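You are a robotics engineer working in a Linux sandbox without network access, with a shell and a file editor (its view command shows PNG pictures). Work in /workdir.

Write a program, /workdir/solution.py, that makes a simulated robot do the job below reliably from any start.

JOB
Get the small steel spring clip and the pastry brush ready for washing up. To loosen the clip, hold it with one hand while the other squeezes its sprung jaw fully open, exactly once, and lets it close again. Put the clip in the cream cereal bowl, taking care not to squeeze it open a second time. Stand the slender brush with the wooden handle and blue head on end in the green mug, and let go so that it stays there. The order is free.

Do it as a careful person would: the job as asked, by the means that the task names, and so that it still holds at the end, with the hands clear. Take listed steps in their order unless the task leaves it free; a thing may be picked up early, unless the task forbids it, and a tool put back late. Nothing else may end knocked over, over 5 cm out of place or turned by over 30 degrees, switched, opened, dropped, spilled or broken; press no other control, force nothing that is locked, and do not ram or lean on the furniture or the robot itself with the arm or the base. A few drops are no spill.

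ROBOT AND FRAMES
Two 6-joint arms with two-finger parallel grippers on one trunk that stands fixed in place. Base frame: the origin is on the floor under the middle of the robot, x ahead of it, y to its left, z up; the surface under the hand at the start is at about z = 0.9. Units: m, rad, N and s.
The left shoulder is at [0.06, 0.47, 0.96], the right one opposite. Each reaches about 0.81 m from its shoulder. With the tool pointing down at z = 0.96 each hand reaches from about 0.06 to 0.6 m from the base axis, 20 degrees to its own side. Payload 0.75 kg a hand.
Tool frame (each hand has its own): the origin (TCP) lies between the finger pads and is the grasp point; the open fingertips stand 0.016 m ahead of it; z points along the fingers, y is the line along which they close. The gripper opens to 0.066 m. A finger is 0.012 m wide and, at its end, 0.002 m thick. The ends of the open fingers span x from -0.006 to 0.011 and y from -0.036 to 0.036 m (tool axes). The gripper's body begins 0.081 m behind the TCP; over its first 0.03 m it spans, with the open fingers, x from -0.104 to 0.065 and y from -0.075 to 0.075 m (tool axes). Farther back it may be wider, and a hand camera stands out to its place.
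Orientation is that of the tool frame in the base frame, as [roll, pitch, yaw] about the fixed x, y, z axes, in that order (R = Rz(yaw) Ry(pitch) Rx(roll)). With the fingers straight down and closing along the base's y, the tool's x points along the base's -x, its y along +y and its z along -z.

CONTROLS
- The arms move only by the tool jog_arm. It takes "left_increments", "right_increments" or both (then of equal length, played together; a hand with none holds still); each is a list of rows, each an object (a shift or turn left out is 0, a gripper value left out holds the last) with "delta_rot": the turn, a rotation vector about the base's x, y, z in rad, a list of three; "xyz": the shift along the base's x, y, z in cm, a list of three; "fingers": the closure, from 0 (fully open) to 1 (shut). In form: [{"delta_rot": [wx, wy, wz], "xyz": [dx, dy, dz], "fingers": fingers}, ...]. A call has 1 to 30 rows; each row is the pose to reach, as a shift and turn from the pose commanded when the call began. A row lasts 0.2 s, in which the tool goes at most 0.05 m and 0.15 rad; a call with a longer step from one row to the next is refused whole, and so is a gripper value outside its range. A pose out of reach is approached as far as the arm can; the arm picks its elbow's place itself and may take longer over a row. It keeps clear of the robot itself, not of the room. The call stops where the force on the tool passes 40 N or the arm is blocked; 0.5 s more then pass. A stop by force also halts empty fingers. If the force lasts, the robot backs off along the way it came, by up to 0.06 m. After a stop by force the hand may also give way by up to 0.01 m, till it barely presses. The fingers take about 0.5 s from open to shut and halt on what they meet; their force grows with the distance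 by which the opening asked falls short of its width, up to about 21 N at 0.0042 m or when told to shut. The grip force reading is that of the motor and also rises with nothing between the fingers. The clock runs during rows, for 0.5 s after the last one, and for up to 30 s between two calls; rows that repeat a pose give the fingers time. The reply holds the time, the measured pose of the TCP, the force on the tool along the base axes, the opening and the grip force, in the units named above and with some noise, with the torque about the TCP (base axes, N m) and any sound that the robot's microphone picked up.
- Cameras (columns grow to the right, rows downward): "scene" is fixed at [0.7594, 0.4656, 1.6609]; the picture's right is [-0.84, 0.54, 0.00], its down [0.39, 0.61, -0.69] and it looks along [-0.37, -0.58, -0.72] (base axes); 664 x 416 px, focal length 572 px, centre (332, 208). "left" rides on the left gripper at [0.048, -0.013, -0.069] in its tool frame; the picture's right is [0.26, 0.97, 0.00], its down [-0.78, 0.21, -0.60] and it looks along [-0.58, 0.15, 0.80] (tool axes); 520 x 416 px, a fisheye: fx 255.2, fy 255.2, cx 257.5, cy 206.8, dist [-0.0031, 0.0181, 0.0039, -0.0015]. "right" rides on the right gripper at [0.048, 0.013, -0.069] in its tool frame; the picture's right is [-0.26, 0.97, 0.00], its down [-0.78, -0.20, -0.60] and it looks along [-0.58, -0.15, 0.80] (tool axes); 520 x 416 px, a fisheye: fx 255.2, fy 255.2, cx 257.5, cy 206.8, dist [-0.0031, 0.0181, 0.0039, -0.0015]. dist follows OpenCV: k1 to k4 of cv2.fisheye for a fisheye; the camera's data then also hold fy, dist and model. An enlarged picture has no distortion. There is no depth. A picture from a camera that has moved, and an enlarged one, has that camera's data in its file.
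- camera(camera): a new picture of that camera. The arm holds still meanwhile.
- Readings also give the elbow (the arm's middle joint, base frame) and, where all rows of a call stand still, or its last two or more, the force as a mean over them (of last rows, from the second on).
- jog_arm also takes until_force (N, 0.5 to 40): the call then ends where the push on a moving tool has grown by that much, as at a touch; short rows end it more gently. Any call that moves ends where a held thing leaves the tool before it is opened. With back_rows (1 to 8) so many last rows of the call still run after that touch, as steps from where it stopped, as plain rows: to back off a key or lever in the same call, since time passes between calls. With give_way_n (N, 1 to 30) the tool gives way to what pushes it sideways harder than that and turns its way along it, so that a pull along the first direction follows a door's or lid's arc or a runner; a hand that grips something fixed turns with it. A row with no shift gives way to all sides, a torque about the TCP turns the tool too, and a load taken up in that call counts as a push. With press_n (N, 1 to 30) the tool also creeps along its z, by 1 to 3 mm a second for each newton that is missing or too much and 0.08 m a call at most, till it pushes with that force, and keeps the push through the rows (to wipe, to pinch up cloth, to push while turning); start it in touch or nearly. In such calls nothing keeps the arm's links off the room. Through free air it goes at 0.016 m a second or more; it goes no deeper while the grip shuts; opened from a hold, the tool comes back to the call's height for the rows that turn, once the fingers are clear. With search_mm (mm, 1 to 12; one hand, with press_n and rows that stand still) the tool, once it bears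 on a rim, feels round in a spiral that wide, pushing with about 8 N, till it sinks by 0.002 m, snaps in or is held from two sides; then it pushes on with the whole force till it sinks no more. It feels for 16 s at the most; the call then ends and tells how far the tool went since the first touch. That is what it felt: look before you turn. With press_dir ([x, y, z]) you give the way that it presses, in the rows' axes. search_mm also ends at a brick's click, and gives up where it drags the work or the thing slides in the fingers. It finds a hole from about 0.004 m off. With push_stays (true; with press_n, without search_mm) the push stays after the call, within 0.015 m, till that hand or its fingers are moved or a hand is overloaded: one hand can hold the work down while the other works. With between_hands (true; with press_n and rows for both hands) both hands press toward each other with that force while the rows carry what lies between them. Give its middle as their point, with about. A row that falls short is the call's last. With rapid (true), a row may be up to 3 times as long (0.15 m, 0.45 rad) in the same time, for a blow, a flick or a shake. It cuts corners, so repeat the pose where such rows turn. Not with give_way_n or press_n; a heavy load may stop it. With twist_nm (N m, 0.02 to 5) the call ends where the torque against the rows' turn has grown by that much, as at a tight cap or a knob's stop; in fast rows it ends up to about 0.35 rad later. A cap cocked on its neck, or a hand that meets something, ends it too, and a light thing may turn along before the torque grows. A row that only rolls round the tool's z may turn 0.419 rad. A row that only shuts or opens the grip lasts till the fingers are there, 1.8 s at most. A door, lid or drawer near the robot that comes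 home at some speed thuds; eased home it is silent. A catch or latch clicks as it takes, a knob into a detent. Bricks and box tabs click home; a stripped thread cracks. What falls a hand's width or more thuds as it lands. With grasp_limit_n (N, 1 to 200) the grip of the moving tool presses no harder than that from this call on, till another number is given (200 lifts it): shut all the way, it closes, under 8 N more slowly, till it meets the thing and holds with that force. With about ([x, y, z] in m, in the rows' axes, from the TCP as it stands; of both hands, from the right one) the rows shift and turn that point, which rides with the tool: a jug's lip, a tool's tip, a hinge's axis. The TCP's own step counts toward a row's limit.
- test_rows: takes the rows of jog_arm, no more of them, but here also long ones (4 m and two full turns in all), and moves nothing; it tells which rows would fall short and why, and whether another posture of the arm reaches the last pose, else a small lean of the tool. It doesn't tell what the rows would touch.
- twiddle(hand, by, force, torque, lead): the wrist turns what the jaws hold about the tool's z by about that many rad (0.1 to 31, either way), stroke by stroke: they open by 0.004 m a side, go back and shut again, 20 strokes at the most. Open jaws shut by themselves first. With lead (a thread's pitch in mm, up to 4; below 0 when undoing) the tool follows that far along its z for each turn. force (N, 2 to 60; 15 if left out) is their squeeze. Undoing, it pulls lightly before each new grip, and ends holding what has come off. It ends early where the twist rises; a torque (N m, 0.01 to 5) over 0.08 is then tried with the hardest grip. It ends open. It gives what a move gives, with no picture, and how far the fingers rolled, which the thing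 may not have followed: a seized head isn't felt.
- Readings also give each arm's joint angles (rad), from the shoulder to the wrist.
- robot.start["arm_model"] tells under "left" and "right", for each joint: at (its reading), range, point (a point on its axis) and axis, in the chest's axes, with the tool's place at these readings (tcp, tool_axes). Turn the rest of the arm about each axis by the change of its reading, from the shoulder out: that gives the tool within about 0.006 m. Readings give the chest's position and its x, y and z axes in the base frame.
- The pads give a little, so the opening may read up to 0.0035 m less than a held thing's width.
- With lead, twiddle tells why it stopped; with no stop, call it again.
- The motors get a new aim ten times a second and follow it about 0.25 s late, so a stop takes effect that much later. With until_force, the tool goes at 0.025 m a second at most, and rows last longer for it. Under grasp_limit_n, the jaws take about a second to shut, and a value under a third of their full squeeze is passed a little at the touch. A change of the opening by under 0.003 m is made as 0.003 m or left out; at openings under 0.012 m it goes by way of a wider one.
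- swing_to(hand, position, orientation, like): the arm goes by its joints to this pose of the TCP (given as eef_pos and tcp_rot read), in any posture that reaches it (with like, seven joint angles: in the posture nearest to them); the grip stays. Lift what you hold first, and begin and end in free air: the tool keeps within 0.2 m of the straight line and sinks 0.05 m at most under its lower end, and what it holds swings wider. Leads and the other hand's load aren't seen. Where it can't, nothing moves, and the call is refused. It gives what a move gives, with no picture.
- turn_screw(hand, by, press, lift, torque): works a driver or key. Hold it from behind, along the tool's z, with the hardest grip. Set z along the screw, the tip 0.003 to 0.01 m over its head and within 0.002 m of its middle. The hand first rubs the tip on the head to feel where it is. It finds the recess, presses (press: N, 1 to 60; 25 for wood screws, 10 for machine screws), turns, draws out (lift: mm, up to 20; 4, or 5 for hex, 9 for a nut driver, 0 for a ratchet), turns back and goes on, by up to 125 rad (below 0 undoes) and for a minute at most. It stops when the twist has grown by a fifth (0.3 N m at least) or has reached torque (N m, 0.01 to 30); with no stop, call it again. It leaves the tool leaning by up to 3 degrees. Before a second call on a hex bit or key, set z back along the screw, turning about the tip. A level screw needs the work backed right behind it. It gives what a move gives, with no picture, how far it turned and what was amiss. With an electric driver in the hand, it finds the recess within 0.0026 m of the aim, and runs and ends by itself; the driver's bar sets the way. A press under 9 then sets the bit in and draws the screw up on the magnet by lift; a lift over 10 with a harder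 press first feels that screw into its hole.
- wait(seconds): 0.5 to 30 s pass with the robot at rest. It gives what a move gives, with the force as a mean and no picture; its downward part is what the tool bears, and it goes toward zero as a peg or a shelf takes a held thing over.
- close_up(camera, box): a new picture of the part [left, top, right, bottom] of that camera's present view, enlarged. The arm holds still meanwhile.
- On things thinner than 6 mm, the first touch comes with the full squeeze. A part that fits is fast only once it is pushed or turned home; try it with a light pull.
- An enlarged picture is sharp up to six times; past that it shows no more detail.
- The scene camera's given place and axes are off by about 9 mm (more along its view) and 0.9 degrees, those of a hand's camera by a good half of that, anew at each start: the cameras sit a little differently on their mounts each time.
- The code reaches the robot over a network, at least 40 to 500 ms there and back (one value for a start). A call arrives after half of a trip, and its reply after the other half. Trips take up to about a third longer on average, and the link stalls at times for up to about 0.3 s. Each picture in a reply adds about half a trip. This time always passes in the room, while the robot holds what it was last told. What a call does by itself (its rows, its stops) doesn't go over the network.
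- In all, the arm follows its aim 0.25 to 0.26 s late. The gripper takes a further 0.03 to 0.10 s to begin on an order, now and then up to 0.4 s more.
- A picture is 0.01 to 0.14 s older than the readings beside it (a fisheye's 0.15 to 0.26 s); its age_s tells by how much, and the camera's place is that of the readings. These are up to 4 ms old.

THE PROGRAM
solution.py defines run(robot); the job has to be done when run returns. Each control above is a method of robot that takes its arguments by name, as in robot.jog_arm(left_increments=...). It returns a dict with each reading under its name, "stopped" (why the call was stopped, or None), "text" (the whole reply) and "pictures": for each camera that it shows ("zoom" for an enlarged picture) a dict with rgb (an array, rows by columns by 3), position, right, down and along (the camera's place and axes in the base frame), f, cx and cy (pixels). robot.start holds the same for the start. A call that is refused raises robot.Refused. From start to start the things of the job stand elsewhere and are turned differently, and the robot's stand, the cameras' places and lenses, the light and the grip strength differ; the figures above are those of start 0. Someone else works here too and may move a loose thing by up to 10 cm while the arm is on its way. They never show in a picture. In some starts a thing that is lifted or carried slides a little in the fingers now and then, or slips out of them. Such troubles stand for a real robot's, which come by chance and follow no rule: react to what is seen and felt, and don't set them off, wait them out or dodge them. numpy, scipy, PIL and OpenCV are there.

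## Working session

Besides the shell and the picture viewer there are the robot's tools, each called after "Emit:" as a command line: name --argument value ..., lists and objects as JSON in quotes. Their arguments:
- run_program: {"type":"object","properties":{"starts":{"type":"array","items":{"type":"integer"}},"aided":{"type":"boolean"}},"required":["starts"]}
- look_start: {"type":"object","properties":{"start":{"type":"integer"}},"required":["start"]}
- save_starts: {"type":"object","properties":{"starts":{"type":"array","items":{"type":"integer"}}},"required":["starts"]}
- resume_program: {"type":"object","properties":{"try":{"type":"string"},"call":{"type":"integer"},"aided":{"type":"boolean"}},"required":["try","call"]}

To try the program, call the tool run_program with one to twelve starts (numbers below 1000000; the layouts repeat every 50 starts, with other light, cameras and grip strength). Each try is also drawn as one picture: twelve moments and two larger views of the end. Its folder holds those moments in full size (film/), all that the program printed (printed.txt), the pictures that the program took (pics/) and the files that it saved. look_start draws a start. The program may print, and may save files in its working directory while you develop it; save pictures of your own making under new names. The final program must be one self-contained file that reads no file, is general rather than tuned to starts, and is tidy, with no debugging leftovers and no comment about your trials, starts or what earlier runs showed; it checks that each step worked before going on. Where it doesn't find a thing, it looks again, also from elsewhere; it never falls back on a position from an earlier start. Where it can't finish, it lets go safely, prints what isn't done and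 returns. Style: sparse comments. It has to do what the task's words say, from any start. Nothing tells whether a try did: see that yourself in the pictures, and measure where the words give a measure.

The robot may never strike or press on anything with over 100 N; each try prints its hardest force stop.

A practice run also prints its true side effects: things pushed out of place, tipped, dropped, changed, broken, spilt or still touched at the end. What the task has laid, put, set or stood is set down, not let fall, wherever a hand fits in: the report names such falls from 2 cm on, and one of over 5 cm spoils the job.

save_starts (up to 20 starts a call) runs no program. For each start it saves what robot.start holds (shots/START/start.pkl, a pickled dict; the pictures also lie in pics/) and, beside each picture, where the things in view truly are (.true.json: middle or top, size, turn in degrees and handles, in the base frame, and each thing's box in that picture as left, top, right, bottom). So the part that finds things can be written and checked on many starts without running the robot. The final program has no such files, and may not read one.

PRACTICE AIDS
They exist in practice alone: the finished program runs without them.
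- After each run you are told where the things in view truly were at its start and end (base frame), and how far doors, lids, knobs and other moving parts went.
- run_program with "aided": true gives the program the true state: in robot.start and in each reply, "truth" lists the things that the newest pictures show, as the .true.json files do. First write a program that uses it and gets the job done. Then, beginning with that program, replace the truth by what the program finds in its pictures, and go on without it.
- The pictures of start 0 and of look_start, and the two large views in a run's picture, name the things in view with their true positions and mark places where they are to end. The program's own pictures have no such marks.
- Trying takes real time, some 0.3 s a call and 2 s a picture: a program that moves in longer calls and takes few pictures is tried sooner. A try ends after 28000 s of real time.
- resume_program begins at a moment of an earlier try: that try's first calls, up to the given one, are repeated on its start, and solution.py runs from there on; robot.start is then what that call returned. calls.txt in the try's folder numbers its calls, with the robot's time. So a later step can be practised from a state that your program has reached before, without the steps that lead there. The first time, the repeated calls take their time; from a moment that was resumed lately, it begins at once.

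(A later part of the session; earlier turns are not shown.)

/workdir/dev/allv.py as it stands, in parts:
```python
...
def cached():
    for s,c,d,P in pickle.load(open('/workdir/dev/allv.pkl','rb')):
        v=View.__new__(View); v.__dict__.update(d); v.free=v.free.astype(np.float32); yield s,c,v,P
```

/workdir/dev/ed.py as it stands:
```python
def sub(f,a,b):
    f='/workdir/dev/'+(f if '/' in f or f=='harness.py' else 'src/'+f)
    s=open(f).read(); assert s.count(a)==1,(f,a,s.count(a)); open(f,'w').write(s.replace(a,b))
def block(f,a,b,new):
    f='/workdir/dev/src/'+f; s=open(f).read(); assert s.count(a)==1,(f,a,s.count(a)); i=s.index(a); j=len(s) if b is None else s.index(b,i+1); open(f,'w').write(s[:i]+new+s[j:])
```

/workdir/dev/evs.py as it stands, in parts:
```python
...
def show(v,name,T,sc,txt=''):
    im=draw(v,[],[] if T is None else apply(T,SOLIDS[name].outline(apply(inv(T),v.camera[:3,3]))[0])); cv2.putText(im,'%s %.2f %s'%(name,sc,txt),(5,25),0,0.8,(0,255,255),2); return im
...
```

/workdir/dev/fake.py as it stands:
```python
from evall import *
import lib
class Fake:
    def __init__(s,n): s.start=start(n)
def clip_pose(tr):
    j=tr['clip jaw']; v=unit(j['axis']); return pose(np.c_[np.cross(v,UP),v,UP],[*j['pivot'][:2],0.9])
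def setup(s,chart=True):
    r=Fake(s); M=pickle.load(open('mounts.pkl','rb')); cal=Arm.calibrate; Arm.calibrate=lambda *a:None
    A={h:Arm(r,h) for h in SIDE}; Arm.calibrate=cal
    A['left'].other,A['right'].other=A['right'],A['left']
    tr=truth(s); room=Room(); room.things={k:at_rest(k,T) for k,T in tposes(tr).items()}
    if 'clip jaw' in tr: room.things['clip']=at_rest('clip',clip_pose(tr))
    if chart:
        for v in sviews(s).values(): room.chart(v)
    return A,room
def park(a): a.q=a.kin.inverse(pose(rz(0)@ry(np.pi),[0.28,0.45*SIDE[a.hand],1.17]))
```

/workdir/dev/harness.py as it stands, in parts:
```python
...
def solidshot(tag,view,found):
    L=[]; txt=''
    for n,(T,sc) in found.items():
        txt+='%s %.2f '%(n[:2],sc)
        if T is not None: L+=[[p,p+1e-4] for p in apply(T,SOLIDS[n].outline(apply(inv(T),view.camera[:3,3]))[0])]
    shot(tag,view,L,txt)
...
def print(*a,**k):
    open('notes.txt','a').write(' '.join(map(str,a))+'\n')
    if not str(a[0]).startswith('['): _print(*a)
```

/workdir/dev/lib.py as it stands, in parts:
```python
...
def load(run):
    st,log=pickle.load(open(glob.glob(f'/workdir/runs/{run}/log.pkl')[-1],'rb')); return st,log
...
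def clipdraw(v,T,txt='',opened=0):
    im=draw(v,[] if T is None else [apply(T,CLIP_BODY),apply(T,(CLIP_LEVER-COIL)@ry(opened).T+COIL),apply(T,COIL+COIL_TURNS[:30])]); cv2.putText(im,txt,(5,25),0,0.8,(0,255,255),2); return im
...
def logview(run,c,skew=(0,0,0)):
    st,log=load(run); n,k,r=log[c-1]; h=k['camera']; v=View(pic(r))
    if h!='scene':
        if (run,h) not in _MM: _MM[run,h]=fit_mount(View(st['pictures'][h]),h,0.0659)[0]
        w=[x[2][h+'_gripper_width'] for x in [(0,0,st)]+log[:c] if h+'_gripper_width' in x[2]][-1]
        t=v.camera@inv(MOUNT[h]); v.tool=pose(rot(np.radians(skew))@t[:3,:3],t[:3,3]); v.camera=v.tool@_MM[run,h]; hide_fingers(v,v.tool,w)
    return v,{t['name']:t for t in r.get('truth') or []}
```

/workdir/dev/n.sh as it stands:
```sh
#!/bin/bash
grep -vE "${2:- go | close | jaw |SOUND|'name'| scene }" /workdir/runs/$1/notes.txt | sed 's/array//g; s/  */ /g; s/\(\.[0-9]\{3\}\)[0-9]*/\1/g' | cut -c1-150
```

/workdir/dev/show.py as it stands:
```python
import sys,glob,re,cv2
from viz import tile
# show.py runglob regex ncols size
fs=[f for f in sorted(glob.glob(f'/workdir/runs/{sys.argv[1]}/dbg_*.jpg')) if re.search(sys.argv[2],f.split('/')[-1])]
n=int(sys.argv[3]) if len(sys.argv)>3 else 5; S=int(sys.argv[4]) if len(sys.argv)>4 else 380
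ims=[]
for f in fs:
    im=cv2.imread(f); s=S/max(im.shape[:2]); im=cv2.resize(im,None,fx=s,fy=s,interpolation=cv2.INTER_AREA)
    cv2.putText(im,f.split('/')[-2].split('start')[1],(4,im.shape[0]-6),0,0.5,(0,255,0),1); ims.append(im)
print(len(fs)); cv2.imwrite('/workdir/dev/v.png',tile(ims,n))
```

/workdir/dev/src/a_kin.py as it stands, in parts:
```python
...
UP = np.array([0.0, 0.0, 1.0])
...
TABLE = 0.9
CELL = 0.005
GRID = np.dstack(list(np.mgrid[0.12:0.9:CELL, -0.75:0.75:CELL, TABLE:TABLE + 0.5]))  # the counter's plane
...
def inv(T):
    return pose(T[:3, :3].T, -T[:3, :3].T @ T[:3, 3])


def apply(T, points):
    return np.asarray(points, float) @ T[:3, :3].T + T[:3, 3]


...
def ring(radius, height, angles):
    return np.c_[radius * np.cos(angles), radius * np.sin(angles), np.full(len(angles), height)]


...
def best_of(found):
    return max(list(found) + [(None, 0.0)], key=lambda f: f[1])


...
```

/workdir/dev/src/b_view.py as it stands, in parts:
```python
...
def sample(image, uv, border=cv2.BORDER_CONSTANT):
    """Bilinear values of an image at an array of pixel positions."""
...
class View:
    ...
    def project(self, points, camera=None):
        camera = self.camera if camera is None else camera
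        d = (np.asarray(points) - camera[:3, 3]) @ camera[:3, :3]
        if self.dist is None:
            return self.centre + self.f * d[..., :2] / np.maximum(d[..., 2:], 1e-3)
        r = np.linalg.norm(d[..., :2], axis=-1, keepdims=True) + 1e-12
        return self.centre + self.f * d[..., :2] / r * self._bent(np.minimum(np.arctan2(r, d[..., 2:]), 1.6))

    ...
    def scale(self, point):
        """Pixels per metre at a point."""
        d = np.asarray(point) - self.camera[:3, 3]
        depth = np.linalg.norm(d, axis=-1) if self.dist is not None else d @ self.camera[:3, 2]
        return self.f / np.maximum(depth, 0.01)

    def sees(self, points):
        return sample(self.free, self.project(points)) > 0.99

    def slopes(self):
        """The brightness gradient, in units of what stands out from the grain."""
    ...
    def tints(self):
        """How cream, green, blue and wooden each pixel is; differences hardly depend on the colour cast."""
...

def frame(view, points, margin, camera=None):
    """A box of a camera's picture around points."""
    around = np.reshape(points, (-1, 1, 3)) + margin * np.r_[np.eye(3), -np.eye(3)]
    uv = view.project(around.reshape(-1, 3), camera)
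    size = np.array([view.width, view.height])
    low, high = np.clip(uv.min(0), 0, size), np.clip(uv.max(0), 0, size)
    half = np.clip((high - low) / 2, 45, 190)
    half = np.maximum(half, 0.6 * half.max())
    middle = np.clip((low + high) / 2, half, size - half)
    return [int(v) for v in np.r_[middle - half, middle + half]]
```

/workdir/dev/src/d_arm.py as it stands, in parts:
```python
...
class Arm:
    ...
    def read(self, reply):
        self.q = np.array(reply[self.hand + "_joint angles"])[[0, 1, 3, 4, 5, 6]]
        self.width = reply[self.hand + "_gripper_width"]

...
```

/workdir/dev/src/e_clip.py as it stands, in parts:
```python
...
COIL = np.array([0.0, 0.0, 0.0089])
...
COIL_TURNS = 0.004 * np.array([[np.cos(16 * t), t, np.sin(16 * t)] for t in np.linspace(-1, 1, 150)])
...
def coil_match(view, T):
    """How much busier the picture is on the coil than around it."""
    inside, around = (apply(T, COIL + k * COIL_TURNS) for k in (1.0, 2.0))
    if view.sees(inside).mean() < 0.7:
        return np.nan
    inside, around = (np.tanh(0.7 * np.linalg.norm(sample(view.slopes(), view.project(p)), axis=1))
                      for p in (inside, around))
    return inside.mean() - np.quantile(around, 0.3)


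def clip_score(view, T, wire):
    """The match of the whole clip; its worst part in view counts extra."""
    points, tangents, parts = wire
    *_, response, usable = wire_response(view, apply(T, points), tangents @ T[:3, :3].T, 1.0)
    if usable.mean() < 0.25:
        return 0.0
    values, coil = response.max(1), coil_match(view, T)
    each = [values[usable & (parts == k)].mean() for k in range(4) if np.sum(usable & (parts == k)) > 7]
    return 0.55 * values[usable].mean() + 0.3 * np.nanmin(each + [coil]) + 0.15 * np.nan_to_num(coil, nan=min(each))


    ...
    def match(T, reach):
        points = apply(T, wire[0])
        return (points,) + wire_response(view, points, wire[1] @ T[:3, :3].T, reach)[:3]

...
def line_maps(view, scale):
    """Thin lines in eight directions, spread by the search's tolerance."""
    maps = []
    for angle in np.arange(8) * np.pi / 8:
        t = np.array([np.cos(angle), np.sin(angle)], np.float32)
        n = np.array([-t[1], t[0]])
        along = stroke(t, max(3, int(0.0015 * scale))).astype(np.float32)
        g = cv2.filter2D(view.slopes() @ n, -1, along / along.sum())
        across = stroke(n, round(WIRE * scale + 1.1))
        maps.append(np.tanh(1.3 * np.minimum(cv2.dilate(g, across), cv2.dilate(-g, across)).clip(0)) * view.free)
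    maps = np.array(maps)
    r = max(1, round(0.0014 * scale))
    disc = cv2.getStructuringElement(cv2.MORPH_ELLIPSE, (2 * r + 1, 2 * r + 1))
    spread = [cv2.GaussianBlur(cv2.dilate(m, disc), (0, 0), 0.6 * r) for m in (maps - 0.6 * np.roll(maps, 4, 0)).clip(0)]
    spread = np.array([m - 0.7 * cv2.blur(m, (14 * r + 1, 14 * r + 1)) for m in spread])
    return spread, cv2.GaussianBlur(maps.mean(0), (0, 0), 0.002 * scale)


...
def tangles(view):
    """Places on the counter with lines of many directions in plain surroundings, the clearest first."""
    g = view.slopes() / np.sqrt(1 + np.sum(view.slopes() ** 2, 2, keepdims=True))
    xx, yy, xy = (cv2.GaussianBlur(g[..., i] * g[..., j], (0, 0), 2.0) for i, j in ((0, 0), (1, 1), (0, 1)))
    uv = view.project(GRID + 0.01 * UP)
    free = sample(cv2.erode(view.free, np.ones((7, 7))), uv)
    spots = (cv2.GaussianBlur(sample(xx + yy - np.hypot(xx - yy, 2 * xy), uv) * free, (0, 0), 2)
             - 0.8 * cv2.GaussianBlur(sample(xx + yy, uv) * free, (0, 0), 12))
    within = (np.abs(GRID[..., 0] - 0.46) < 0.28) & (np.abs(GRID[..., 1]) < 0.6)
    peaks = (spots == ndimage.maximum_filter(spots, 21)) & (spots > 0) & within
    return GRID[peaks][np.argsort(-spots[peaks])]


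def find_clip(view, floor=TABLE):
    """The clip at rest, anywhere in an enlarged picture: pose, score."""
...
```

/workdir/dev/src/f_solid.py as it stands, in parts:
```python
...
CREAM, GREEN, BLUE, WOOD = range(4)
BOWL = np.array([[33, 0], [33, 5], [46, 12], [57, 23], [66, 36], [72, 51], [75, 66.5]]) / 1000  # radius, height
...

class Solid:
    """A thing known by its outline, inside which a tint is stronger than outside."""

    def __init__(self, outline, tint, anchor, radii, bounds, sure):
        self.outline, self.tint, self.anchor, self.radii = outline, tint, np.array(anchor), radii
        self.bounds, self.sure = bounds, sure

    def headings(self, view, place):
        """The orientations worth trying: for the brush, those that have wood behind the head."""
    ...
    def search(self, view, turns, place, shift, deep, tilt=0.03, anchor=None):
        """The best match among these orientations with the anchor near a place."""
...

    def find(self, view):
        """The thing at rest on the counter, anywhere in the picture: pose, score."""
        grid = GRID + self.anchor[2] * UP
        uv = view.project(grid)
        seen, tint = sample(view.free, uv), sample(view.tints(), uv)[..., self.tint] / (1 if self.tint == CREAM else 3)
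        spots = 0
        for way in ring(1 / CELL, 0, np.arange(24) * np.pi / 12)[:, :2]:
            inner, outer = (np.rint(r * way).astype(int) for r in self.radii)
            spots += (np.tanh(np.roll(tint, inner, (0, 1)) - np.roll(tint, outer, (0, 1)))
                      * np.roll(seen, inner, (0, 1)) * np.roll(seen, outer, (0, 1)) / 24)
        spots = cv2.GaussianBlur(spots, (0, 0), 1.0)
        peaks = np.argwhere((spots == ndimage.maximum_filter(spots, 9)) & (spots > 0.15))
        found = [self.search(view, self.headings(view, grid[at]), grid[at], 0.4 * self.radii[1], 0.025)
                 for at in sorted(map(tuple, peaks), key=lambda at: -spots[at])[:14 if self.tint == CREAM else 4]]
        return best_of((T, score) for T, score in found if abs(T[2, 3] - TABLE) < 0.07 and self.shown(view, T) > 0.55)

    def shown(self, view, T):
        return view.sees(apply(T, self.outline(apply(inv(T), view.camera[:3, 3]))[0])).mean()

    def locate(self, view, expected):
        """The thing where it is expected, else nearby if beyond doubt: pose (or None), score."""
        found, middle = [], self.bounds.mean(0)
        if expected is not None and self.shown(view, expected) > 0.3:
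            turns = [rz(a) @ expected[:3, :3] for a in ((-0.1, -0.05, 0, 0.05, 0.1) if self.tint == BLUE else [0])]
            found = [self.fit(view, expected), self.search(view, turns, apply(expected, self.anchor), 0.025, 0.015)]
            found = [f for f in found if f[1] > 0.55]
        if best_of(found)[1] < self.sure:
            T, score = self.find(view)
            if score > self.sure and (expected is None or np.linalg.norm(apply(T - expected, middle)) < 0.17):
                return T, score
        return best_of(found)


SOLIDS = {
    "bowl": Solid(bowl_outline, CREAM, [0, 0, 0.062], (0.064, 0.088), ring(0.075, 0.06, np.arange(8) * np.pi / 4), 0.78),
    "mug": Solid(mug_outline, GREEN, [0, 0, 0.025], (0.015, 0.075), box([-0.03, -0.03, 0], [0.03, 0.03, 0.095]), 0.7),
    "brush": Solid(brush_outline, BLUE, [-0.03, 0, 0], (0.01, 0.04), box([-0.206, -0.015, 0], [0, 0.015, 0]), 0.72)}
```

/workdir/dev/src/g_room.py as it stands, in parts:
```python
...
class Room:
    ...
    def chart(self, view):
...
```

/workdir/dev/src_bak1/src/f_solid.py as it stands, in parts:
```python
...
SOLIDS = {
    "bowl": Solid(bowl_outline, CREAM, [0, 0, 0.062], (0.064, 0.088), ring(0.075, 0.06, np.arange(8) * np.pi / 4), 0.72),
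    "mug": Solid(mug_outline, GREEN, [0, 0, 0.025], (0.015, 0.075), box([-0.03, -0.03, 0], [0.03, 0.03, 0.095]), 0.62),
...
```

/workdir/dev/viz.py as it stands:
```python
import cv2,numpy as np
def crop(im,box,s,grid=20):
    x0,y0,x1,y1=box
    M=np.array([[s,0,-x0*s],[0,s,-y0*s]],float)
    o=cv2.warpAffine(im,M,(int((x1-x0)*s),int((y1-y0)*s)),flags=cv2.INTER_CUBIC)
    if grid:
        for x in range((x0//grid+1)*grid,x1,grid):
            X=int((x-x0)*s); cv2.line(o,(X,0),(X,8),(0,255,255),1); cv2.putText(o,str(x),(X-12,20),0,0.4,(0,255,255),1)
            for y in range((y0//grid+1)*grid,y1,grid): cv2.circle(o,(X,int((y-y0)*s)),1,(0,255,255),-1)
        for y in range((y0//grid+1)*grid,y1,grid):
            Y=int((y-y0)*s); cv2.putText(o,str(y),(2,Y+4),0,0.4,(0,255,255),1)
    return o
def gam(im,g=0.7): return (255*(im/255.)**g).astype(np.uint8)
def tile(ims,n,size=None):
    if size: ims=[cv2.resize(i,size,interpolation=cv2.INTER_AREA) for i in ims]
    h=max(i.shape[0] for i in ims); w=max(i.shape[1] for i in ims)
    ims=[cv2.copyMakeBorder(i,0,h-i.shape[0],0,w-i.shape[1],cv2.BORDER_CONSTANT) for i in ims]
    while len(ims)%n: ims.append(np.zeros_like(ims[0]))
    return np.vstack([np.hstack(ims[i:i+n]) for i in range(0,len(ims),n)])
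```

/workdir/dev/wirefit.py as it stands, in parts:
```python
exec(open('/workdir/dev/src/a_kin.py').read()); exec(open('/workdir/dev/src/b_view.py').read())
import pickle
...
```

```bash
cd /workdir/dev && export OMP_NUM_THREADS=1 OPENBLAS_NUM_THREADS=1; rm -rf src_bak2; cp -r src src_bak2; cat > t.py <<'E'
from ed import *
block('f_solid.py','    def find(self, view):','    def shown(self','''    def find(self, view):
        """The thing at rest on the counter, anywhere in the picture: pose, score."""
        uv, image, (inner, outer) = view.project(GRID + self.anchor[2] * UP), view.tints()[..., self.tint], self.radii
        free, tint = sample(view.free, uv), sample(image, uv) / (1 if self.tint == CREAM else 3)
        seen, cues = around(free, inner) * around(free, outer), [np.tanh(around(tint, inner) - around(tint, outer))]
        if self.tint == CREAM:  # on a glaring counter only the rim stands out
            edge = np.tanh(sample(cv2.morphologyEx(image, cv2.MORPH_GRADIENT, np.ones((5, 5))), uv))
            cues.append(around(edge, BOWL[-1, 0]) - (around(edge, inner) + around(edge, outer)) / 2)
        places = np.concatenate([peaks(cv2.GaussianBlur((cue * seen).mean(0), (0, 0), 1.0), 9, 0.15)[:5] for cue in cues])
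        found = [self.search(view, self.headings(view, place), place, 0.4 * outer, 0.025)
                 for place in places + self.anchor[2] * UP]
        return best_of((T, score) for T, score in found if abs(T[2, 3] - TABLE) < 0.07 and self.shown(view, T) > 0.5)

''')
sub('f_solid.py','''            T, score = self.find(view)
            if score > self.sure and (expected is None or np.linalg.norm(apply(T - expected, middle)) < 0.17):
                return T, score
''','''            T, score = self.find(view)
            jump = None if T is None or expected is None else np.linalg.norm(apply(T - expected, middle))
            if score > self.sure and (jump is None or jump < 0.17):
                return T, score
            if self.tint == CREAM and score > 0.58 and jump is not None and jump < 0.125:  # no like thing fits that close
                found.append((T, score))
''')
sub('f_solid.py','''class Solid:''','''def around(chart, radius):
    """For each cell of the counter, a chart's values on a circle about it."""
    shifts = np.rint(ring(radius / CELL, 0, np.arange(24) * np.pi / 12)[:, :2]).astype(int)
    return np.array([np.roll(chart, shift, (0, 1)) for shift in shifts])


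class Solid:''')
sub('e_clip.py','''    peaks = (spots == ndimage.maximum_filter(spots, 21)) & (spots > 0) & within
    return GRID[peaks][np.argsort(-spots[peaks])]
''','''    return peaks(spots * within, 21, 0.0)
''')
sub('b_view.py','''def frame(view''','''def peaks(chart, cells, least):
    """The places on the counter where a chart is highest within so many cells, the highest first."""
    highest = (chart == ndimage.maximum_filter(chart, cells)) & (chart > least)
    return GRID[highest][np.argsort(-chart[highest])]


def frame(view''')
sub('e_clip.py','''    inside, around = (apply(T, COIL + k * COIL_TURNS) for k in (1.0, 2.0))''','''    inside, beside = (apply(T, COIL + k * COIL_TURNS) for k in (1.0, 2.0))''')
sub('e_clip.py','''    inside, around = (np.tanh(0.7 * np.linalg.norm(sample(view.slopes(), view.project(p)), axis=1))
                      for p in (inside, around))
    return inside.mean() - np.quantile(around, 0.3)''','''    inside, beside = (np.tanh(0.7 * np.linalg.norm(sample(view.slopes(), view.project(p)), axis=1))
                      for p in (inside, beside))
    return inside.mean() - np.quantile(beside, 0.3)''')
sub('b_view.py','''    around = np.reshape(points, (-1, 1, 3)) + margin * np.r_[np.eye(3), -np.eye(3)]
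    uv = view.project(around.reshape(-1, 3), camera)''','''    padded = np.reshape(points, (-1, 1, 3)) + margin * np.r_[np.eye(3), -np.eye(3)]
    uv = view.project(padded.reshape(-1, 3), camera)''')
E
python t.py; cat > fp.py <<'E'
from allv import *
name=sys.argv[1]; so=SOLIDS[name]; ims=[]; R=[]; miss=[]
for s,c,v,P in cached():
    if name not in P: continue
    T,sc=so.find(v); m=so.bounds.mean(0); vis=so.shown(v,P[name])
    ok=T is not None and np.linalg.norm(apply(T,m)-apply(P[name],m))<0.09
    R.append((ok,sc,vis,c[0]=='s'))
    if not ok and sc>0.58: print('FALSE',s,c,round(sc,2),T[:3,3],round(np.linalg.norm(apply(T,m)-apply(P[name],m)),3)); ims.append(show(v,name,T,sc,'F %d %s'%(s,c)))
    if vis>0.85 and (not ok or sc<so.sure) and (c[0]=='s' or v.scale(P[name][:3,3])>550) and abs(P[name][2,3]-0.9)<0.02: print('MISS',s,c,ok,round(sc,2),round(vis,2)); ims.append(show(v,name,T,sc,'M %d %s'%(s,c)))
R=np.array(R); S=R[:,3]>0
print('scene',S.sum(),'vis',(R[S,2]>0.85).sum(),'found',((R[S,0]>0)&(R[S,1]>so.sure)).sum())
if ims: cv2.imwrite('v_%s.png'%name,tile([cv2.resize(i,None,fx=0.55,fy=0.55,interpolation=cv2.INTER_AREA) for i in ims[:30]],5))
E
time python fp.py bowl
```

```text
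FALSE 6 left 0.64 [0.67 0.36 0.93] 0.339
MISS 14 scene True 0.73 1.0
FALSE 32 left 0.67 [0.78 0.23 0.89] 0.405
FALSE 47 left 0.66 [0.65 0.4  0.94] 0.283
MISS 49 scene True 0.58 1.0
FALSE 49 left 0.62 [0.67 0.36 0.92] 0.292
MISS 0 r21 True 0.68 1.0
MISS 13 r23 True 0.68 1.0
MISS 21 r38 False 0.47 1.0
FALSE 26 r33 0.59 [0.73 0.37 0.92] 0.314
MISS 26 r33 False 0.59 1.0
MISS 26 r35 True 0.62 0.88
FALSE 31 r26 0.63 [0.72 0.25 0.93] 0.176
MISS 31 r26 False 0.63 0.96
MISS 42 r24 True 0.63 1.0
MISS 7 l7 True 0.68 1.0
scene 71 vis 60 found 69
real	1m9.040s
user	1m5.482s
sys	0m3.483s
```

View /workdir/dev/v_bowl.png

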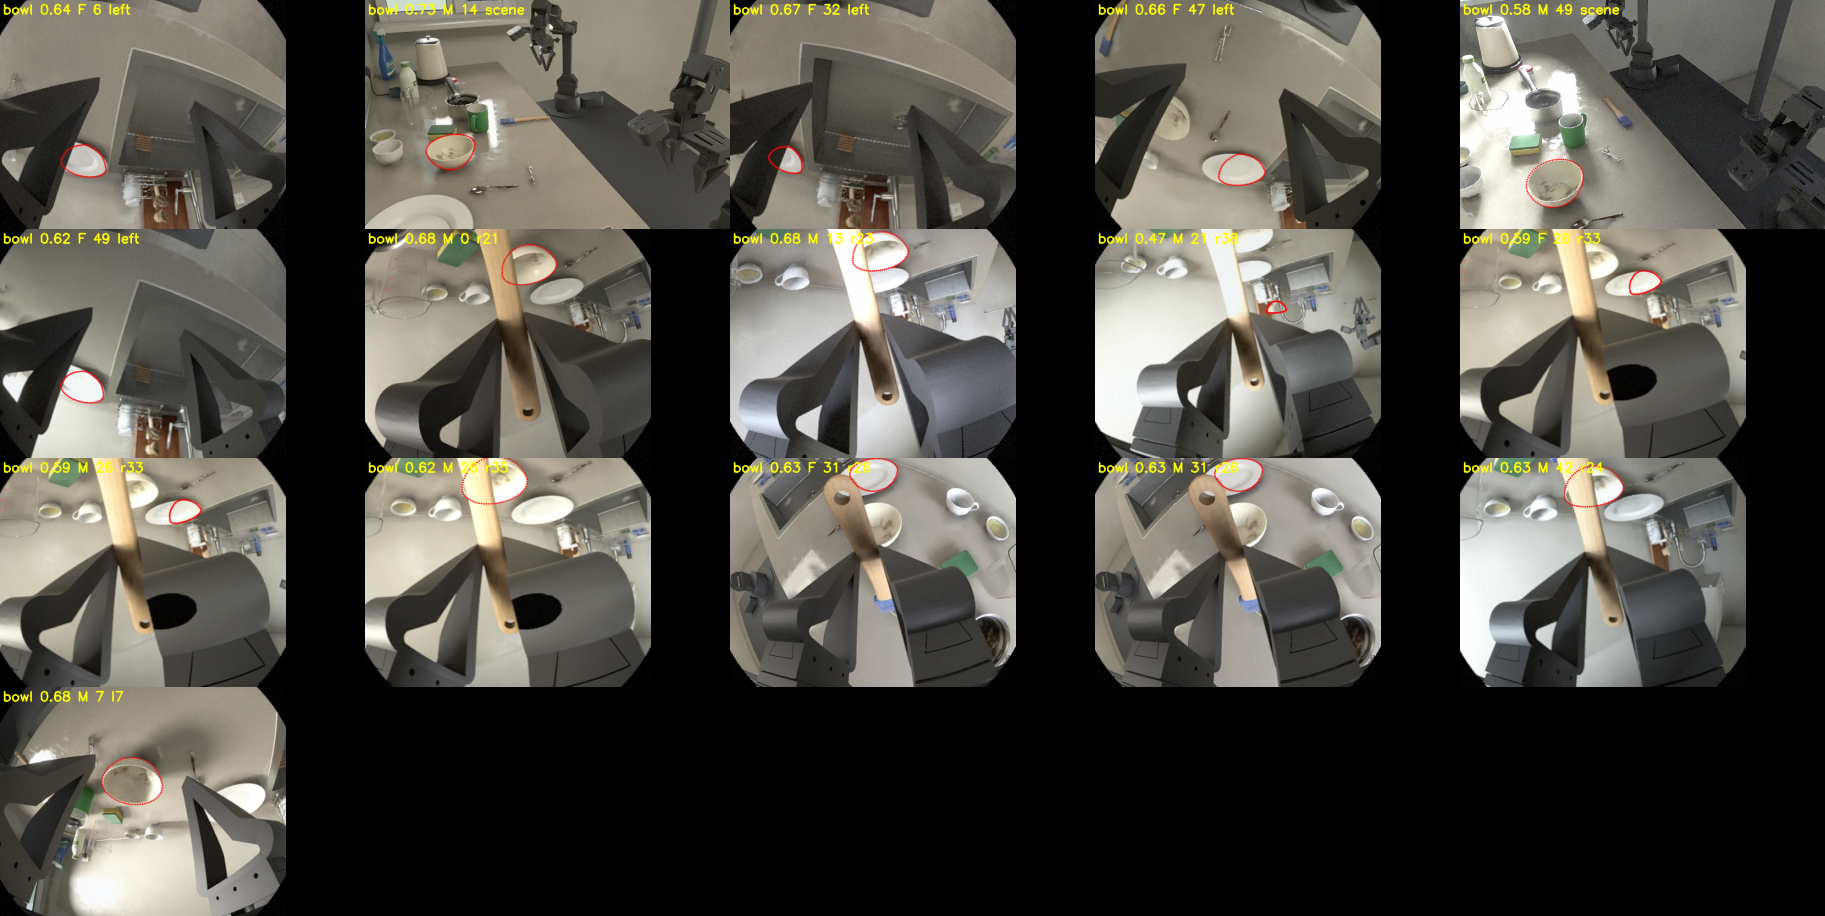

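```bash
cd /workdir/dev && export OMP_NUM_THREADS=1 OPENBLAS_NUM_THREADS=1; ./n.sh 012_start26 | head -70; ./n.sh 012_start39 | grep -nE "stood|low|watch|update mug" | head; python show.py '012_start26' 'spot|sight' 6 320
```

```text
[1 0s] survey None {'bowl': ([0.669, 0.075, 0.9 ]), 'mug': ([ 0.476, -0.061, 0.9 ]), 'brush': ([0.337, 0.14 , 0.897])} None
[4 11s] survey (0.45, -0.15, 0.0) {'bowl': ([0.692, 0.041, 0.9 ]), 'mug': ([ 0.495, -0.071, 0.9 ]), 'brush': ([0.375, 0.153, 0.903])} [-3.059 -1.443 0
[7 18s] survey (0.45, 0.15, 0.0) {'bowl': ([0.65 , 0.061, 0.9 ]), 'brush': ([0.333, 0.121, 0.896])} [ 2.45 -1.301 0. ]
[8 18s] survey None {'bowl': ([0.669, 0.075, 0.9 ]), 'mug': ([ 0.476, -0.061, 0.9 ]), 'brush': ([0.337, 0.141, 0.896])} None
[12 18s] take clip False left 0.264
Setback: the clip is not where it was.
[16 31s] survey None {'bowl': ([0.669, 0.075, 0.9 ]), 'mug': ([ 0.476, -0.062, 0.9 ]), 'brush': ([0.337, 0.141, 0.896])} None
[19 31s] take clip False left inf
[19 31s] take clip True left 0.245
[22 44s] update clip [-1.129 -3.344 3.601] [0.422 2.704 0.035]
[26 54s] update clip [ 4.374 -0.356 -2.831] [-0.281 2.578 0.578]
[29 60s] update clip [ 0.941 -0.287 1.695] [0.183 2.203 0.219]
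[31 66s] closed 0.012
[33 70s] grip 0.612 0.012 [3.346 0.595 6.687] [ 1.57 13.91 1.537]
[38 92s] take clip False left 0.012
Setback: the clip is not where it was.
[43 99s] survey None {'bowl': ([0.669, 0.075, 0.9 ]), 'mug': ([ 0.476, -0.062, 0.9 ]), 'brush': ([0.338, 0.14 , 0.896])} None
[44 99s] take clip False left 0.516
Setback: the clip is not where it was.
[48 108s] survey None {'bowl': ([0.669, 0.075, 0.9 ]), 'mug': ([ 0.476, -0.062, 0.9 ]), 'brush': ([0.337, 0.141, 0.896])} None
[52 108s] take clip False left 0.030
[56 127s] update clip [ -9.875 -33.986 10.001] [-118.482 -15.324 117.036]
Setback: the clip lies otherwise than expected.
[56 127s] take clip False left 0.009
[59 137s] update clip [-15.565 -98.586 -68.301] [8.642 4.898 3.364]
Setback: the clip lies otherwise than expected.
[59 137s] take clip False left inf
[59 137s] take clip True left inf
Setback: no hand can get at the clip.
[60 137s] survey None {'bowl': ([0.669, 0.075, 0.9 ]), 'mug': ([ 0.476, -0.062, 0.9 ]), 'brush': ([0.337, 0.14 , 0.896])} None
[63 137s] take clip False left 0.011
[66 151s] update clip [-1.637 -8.481 0.295] [-0.256 2.622 -0.344]
[70 161s] update clip [ 3.179 -0.462 2.419] [-0.082 4.147 0.874]
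[72 165s] update clip [1.429 0.104 0.111] [-0.68 5.148 0.275]
[74 171s] closed 0.011
[76 175s] grip 0.614 0.011 [1.869 0.208 5.836] [ 0.572 -18.953 0.243]
[78 186s] grip 0.544 0.011 [2.609 0.182 3.965] [ -2.103 -22.84 0.156]
[78 186s] room 1 0.007
[80 192s] meet 0.634 [-18.618 -4.259 -6.441] [-0.754 6.052 0.575]
[86 204s] meet 0.624 [-0.352 4.914 -1.547] [-0.499 0.082 -0.335]
[88 209s] meet 0.577 [-0.184 1.237 -0.036] [0.317 0.484 0.461]
[100 231s] full 0.016
[109 252s] grip 0.506 0.011 [2.094 0.081 5.555] [ 2.841 -22.992 1.796]
[111 263s] update bowl [-0.73 -1.916 2.369] [ 1.106 0.639 -0.059]
[112 263s] grip 0.505 0.011 [ 1.555 -0.021 5.748] [ 1.382 -16.627 0.67 ]
Setback: the clip has slid in the fingers.
[113 263s] grip 0.515 0.011 [1.704 0.067 5.123] [ -1.1 -16.683 0.006]
[115 272s] update bowl [ 2.81 -3.045 -8.815] [-0.163 -0.301 -0.051]
[116 272s] grip 0.494 0.011 [1.268 0.229 5.222] [ -1.327 -15.038 -0.333]
[120 283s] update bowl [1.515 5.931 7.1 ] [ 0.301 1.319 -0.174]
[121 283s] grip 0.569 0.011 [1.344 0.078 5.667] [ -0.696 -15.575 0.07 ]
[122 289s] drop [-0.003 0.005 0.046]
[128 306s] update bowl [-3.852 -5.012 1.817] [0.151 0.834 0.815]
[129 306s] take brush False right 0.344
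[134 326s] update brush [ 6.809 6.657 44.221] [-0.135 0.103 -5.227]
[140 338s] update brush [ 2.142 0.458 -5.023] [-1.396 0.117 -0.337]
[142 341s] update brush [ 1.961 4.776 -1.43 ] [ 0.276 0.026 -0.365]
[144 345s] STOPPED stopped in row 1 (right hand): the force on the tool passed its limit at 40 N (the readings are from after the stop); the commanded
[144 345s] closed 0.029
Setback: the fingers missed the brush.
[146 351s] take brush False right -0.054
[150 362s] update brush [-3.692 -2.831 8.154] [-1.437 -0.008 0.242]
[155 372s] update brush [ 2.619 -0.756 -2.133] [-0.595 0.044 -0.536]
[157 375s] update brush [ 0.569 -1.332 -5.626] [-1.909 0.012 0.074]
[159 379s] closed 0.015
[165 398s] update mug [ 1.269 12.463 26.616] [-0.033 -0.118 1.208]
[167 398s] watch [ 0.81 -10.584 114.739] [-0.881 -3.591 3.799] ('TRUE tip', ([ -1.018, -14.736, 116.047]), 74, [1.012, 1.215])
[173 408s] update mug [-0.298 15.229 -5.672] [-0.244 -0.2 1.356]
[175 408s] watch [ 2.01 -2.024 119.173] [ 2.031 -0.045 0.784] ('TRUE tip', ([ 0.936, -2.201, 119.902]), 80, [1.018, 1.223])
[180 417s] low ('TRUE tip', ([ -2.74 , -12.367, 10.243]), 79, [0.909, 1.114])
36:[105 256s] update mug [ 5.589 12.798 6.467] [-0.363 -0.147 0.008]
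37:[107 256s] watch [ 3.694 8.625 141.703] [-7.628 -0.704 -0.749] ('TRUE tip', ([ 4.061, 3.474, 142.243]), 79, [1.04, 1.246])
38:[112 263s] update mug [11.13 18.76 11.616] [-0.699 -0.074 -0.578]
39:[114 263s] watch [ -1.382 0.554 120.474] [-0.281 0.015 -0.101] ('TRUE tip', ([ -3.386, -0.874, 120.704]), 81, [1.018, 1.225])
40:[119 270s] low ('TRUE tip', ([-13.939, 0.474, 9.243]), 79, [0.907, 1.113])
41:[123 282s] update mug [11.111 18.062 11.484] [-0.423 -0.03 -0.334]
42:[125 282s] stood 0.877 [ 18.872 -52.079 -1.52 ] [-0.394 -0.315 -0.863] ('TRUE tip', ([-23.254, -8.259, 10.329]), 58, [0.906, 1.088])
43:[127 282s] stood 0.861 [ 5.245 5.797 54.564] [-0.403 0.133 -0.905] ('TRUE tip', ([-23.254, -8.259, 10.329]), 58, [0.906, 1.088])
39
```

View /workdir/dev/v.png

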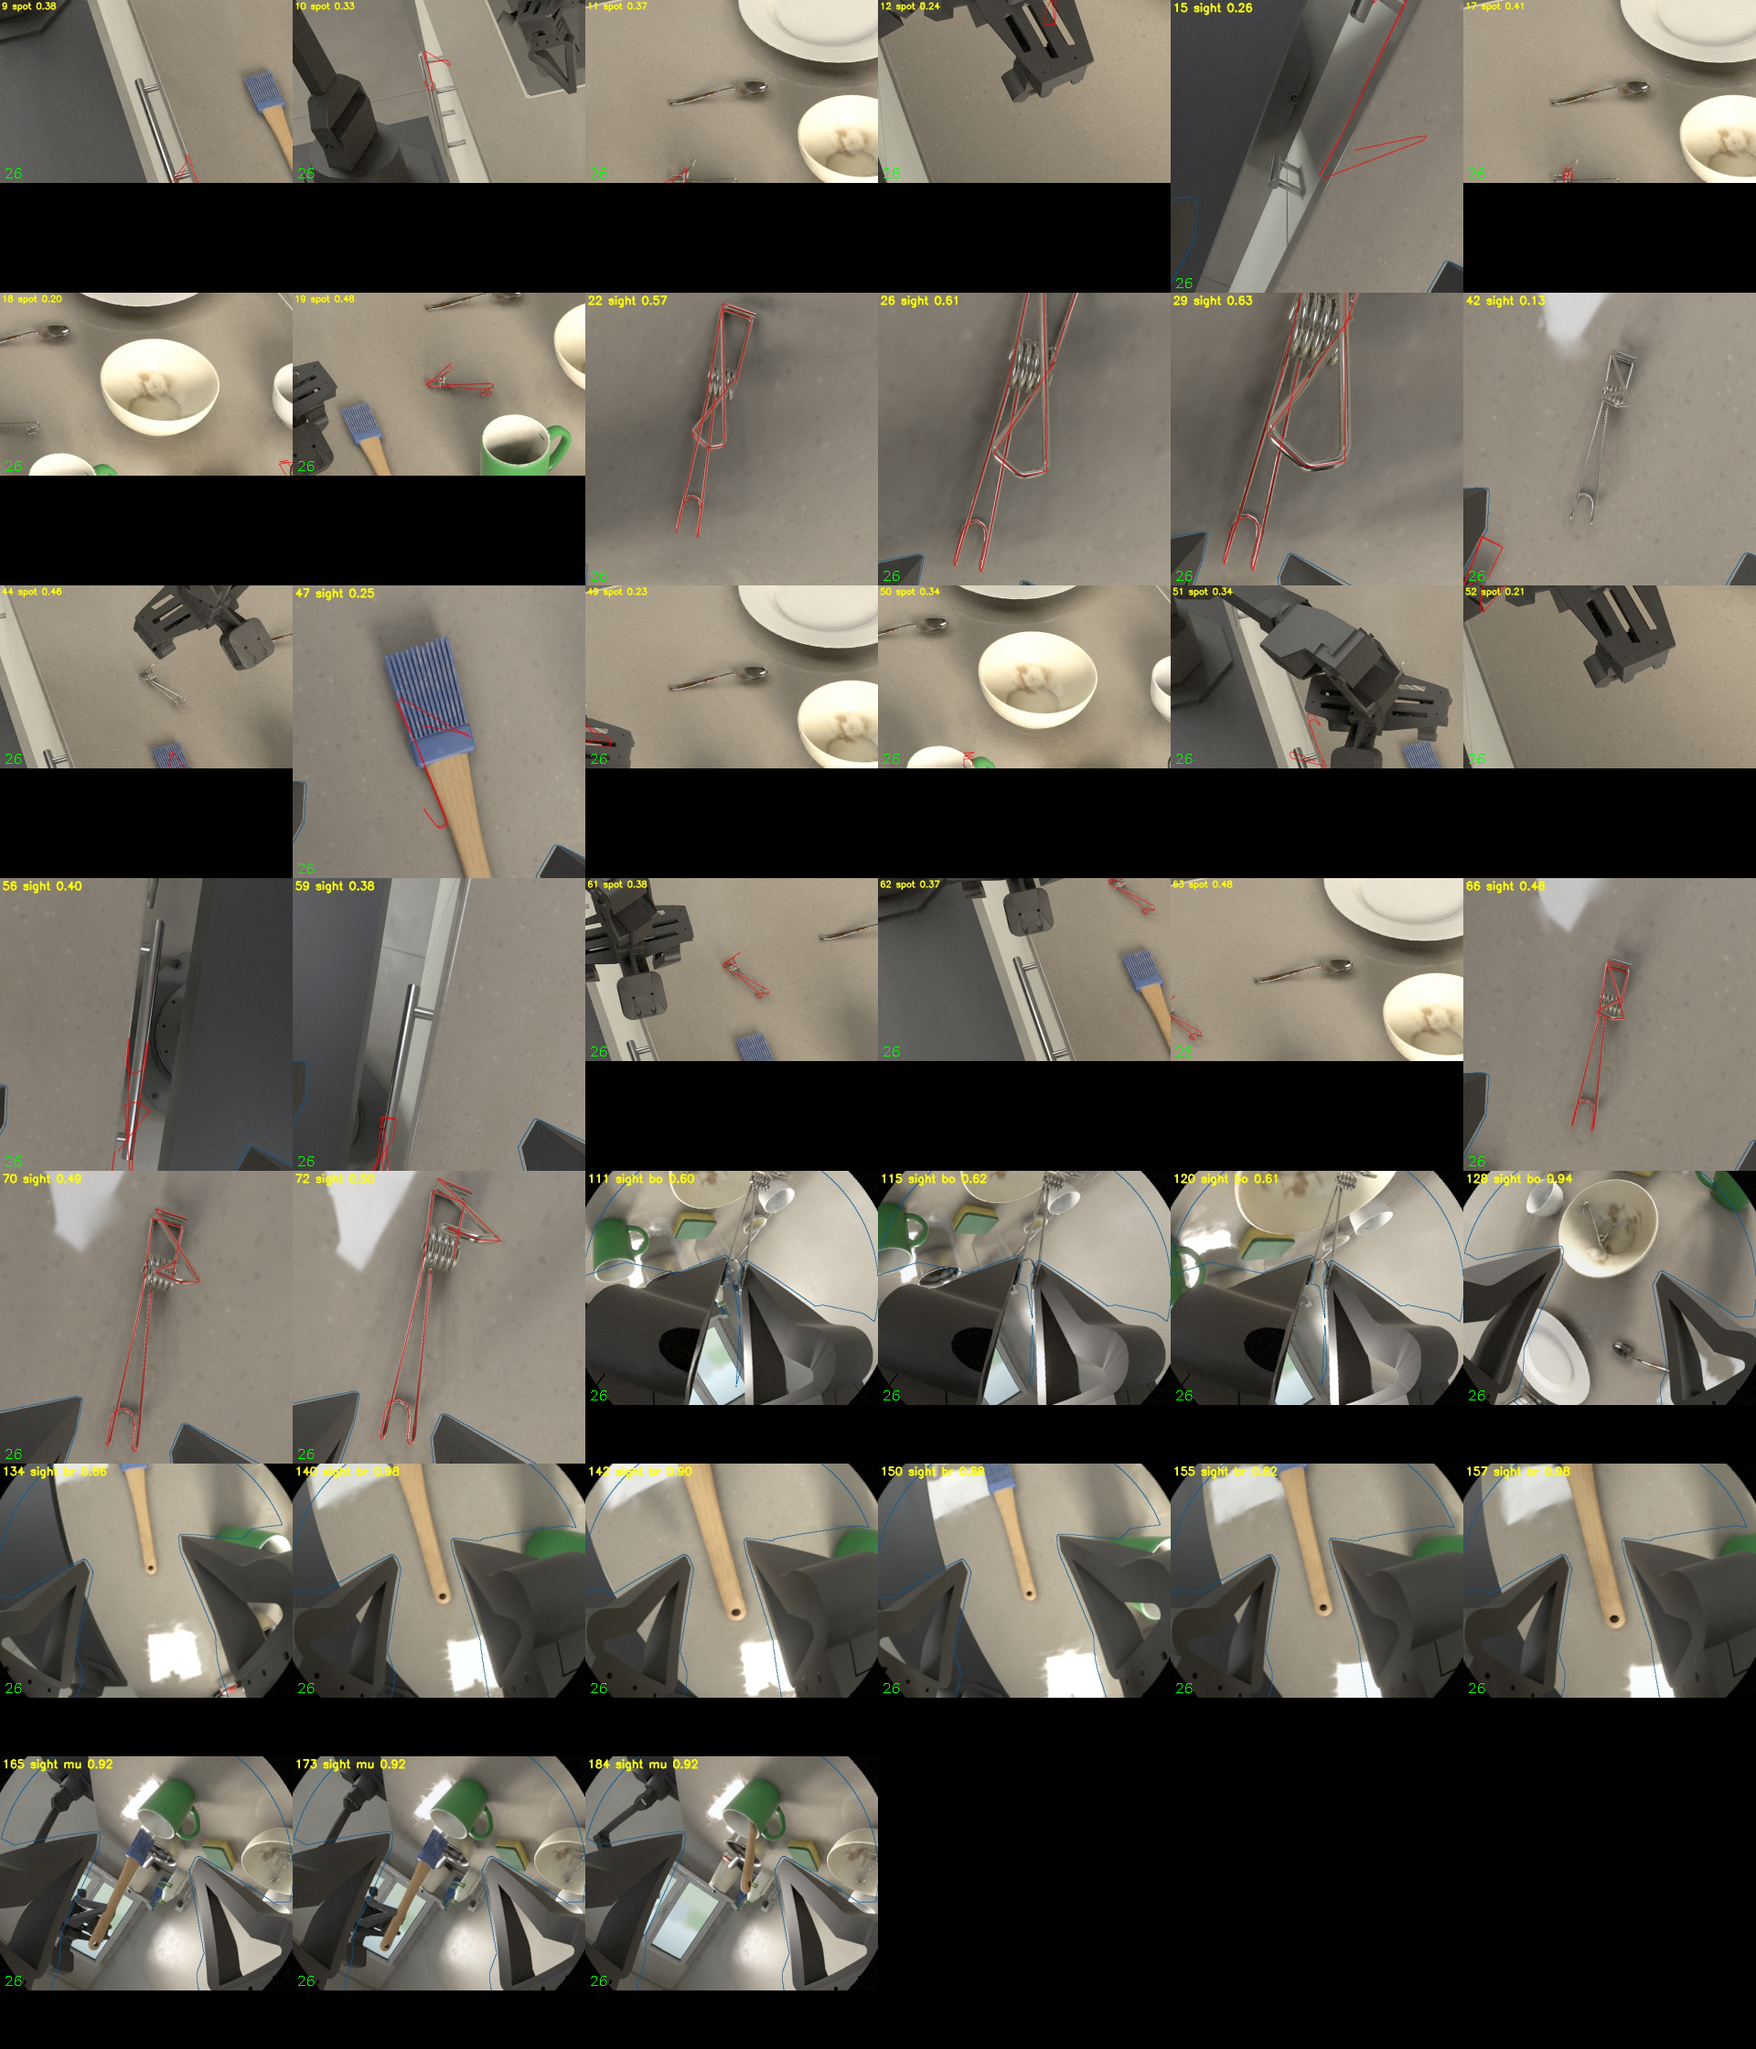

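```bash
cd /workdir/dev && export OMP_NUM_THREADS=1 OPENBLAS_NUM_THREADS=1; cat > t.py <<'E'
from ed import *
sub('e_clip.py','''    return spread, cv2.GaussianBlur''','''    return np.pad(spread[:, 1:-1, 1:-1], ((0, 0), (1, 1), (1, 1))), cv2.GaussianBlur''')
sub('e_clip.py','''    return 0.55 * values[usable].mean() + 0.3 * np.nanmin(each + [coil]) + 0.15 * np.nan_to_num(coil, nan=min(each))''',
'''    score = 0.55 * values[usable].mean() + 0.3 * np.nanmin(each + [coil]) + 0.15 * np.nan_to_num(coil, nan=min(each))
    return score * min(1.0, 0.4 + view.sees(apply(T, points)).mean())''')
sub('f_solid.py','np.arange(8) * np.pi / 4), 0.78)','np.arange(8) * np.pi / 4), 0.72)')
sub('harness.py','''        if T is not None: L+=[[p,p+1e-4] for p in apply(T,SOLIDS[n].outline(apply(inv(T),view.camera[:3,3]))[0])]''',
'''        if T is not None: L+=[[p-1.5*a/view.scale(p),p+1.5*a/view.scale(p)] for p in apply(T,SOLIDS[n].outline(apply(inv(T),view.camera[:3,3]))[0]) for a in view.camera[:3,:2].T]''')
E
python t.py; cat > fc.py <<'E'
from fake import *
import re,os
ims=[];R=[]
for d in sorted(glob.glob('/workdir/runs/'+sys.argv[1])):
    run=d.split('/')[-1]; st,log=load(run); lib.load=lambda r,x=(st,log):x
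    notes=open(d+'/notes.txt').read()
    fs=sorted(glob.glob(d+'/dbg_*.jpg')); prev=''
    for f in fs:
        tag=f.split('_')[-1][:-4]; c=int(f.split('_')[-2]); fresh=tag=='sight' and prev=='solids'; prev=tag
        if not (tag in('spot','inbowl') or fresh) or log[c-1][0]!='close_up': continue
        h=log[c-1][1]['camera']; skew=(0,0,0)
        for l in notes.splitlines():
            m=re.match(r'\[(\d+) .*survey \(\S+ (\S+),.*\} \[(.*)\]',l)
            if m and int(m[1])<c and (float(m[2])<0)==(h=='right'): skew=[float(x) for x in m[3].split()]
        v,tr=logview(run,c,skew)
        T,sc=find_clip(v,TABLE+0.012*(tag=='inbowl'))
        t=tr.get('wire hanging clip'); vis=0;ok=False
        if t:
            b=t['box'] if 'box' in t else list(t['boxes'].values())[0]
            vis=1 if b[0]>2 and b[1]>2 and b[2]<v.width-2 and b[3]<v.height-2 else 0.5
            if T is not None: u=v.project(apply(T,COIL)); ok=b[0]-20<u[0]<b[2]+20 and b[1]-20<u[1]<b[3]+20
        R.append((run,c,tag,h,vis,ok,round(sc,2)))
        if (vis==1 and (not ok or sc<0.38)) or (not ok and sc>0.27): print(R[-1]); ims.append(clipdraw(v,T,'%s %d %.2f'%(run[9:],c,sc)))
for tag in ('spot','sight','inbowl'):
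    print(tag,'true',sorted(float(r[-1]) for r in R if r[2]==tag and r[4]==1),'\n false',sorted(float(r[-1]) for r in R if r[2]==tag and not r[5]))
if ims: cv2.imwrite('v.png',tile([cv2.resize(i,None,fx=420/max(i.shape),fy=420/max(i.shape),interpolation=cv2.INTER_AREA) for i in ims[:24]],4))
E
python - <<'E'
import sys; sys.path.insert(0,'/workdir/dev')
from lib import *
v,tr=logview('012_start26',42); print(tr)
E
time python fc.py '01[12]*'
```

```text
{'wire hanging clip': {'name': 'wire hanging clip', 'centre': [0.37, 0.226, 0.906], 'size': [0.016, 0.032, 0.085], 'yaw': -159.0, 'tilt': 68, 'foot_top_z': [0.876, 0.936]}, 'clip jaw': {'name': 'clip jaw', 'centre': [0.361, 0.249, 0.925], 'handles': [[0.365, 0.239, 0.938]], 'moves': 'turns', 'axis': [0.93, 0.36, 0.0], 'pivot': [0.363, 0.248, 0.909], 'now': -20.0, 'shut_open': [-20.0, 24.0]}, 'used cereal bowl': {'name': 'used cereal bowl', 'centre': [0.669, 0.066, 0.934], 'size': [0.15, 0.148, 0.068], 'yaw': 113.0, 'tilt': 0, 'foot_top_z': [0.9, 0.968]}, 'oil brush': {'name': 'oil brush', 'centre': [0.343, 0.021, 0.906], 'size': [0.206, 0.036, 0.011], 'yaw': 90.0, 'tilt': 0, 'foot_top_z': [0.9, 0.911], 'handles': [[0.343, -0.018, 0.905]]}, 'mug': {'name': 'mug', 'top': [0.479, -0.065, 0.907], 'size': [0.051, 0.051], 'yaw': 8.0}, 'used teaspoon': {'name': 'used teaspoon', 'centre': [0.56, 0.26, 0.907], 'size': [0.14, 0.029, 0.014], 'yaw': -10.0, 'tilt': 0, 'foot_top_z': [0.9, 0.914], 'handles': [[0.541, 0.263, 0.907]]}, 'cutlery unit drawer': {'name': 'cutlery unit drawer', 'centre': [0.498, 0.17, 0.777], 'handles': [[0.212, 0.17, 0.796]], 'moves': 'slides', 'axis': [-1.0, 0.0, 0.0], 'now': 0.0, 'shut_open': [0.0, 0.565]}, 'used mug': {'name': 'used mug', 'centre': [0.497, -0.062, 0.947], 'size': [0.116, 0.078, 0.095], 'yaw':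 8.0, 'tilt': 0, 'foot_top_z': [0.9, 0.995], 'handles': [[0.55, -0.055, 0.955]]}, 'dial': {'name': 'dial', 'centre': [0.565, -0.56, 0.948], 'moves': 'turns', 'axis': [0.0, 0.0, -1.0], 'pivot': [0.565, -0.56, 0.939], 'now': 0.0, 'shut_open': [0.0, 355.0]}, 'kitchen timer': {'name': 'kitchen timer', 'centre': [0.565, -0.56, 0.917], 'size': [0.062, 0.062, 0.034], 'yaw': -90.0, 'tilt': 0, 'foot_top_z': [0.9, 0.934]}, 'burnt milk pan': {'name': 'burnt milk pan', 'centre': [0.565, -0.35, 0.949], 'size': [0.288, 0.145, 0.098], 'yaw': -82.0, 'tilt': 0, 'foot_top_z': [0.9, 0.998], 'handles': [[0.58, -0.434, 0.976]]}, 'sponge': {'name': 'sponge', 'centre': [0.665, -0.115, 0.916], 'corners': [[0.717, -0.102, 0.903], [0.633, -0.072, 0.903], [0.613, -0.128, 0.903], [0.697, -0.159, 0.917]], 'top_z': 0.932}}Traceback (most recent call last):
  File "/workdir/dev/fc.py", line 19, in <module>
    b=t['box'] if 'box' in t else list(t['boxes'].values())[0]
                                       ~^^^^^^^^^
KeyError: 'boxes'

real	0m1.830s
user	0m1.734s
sys	0m0.092s
```

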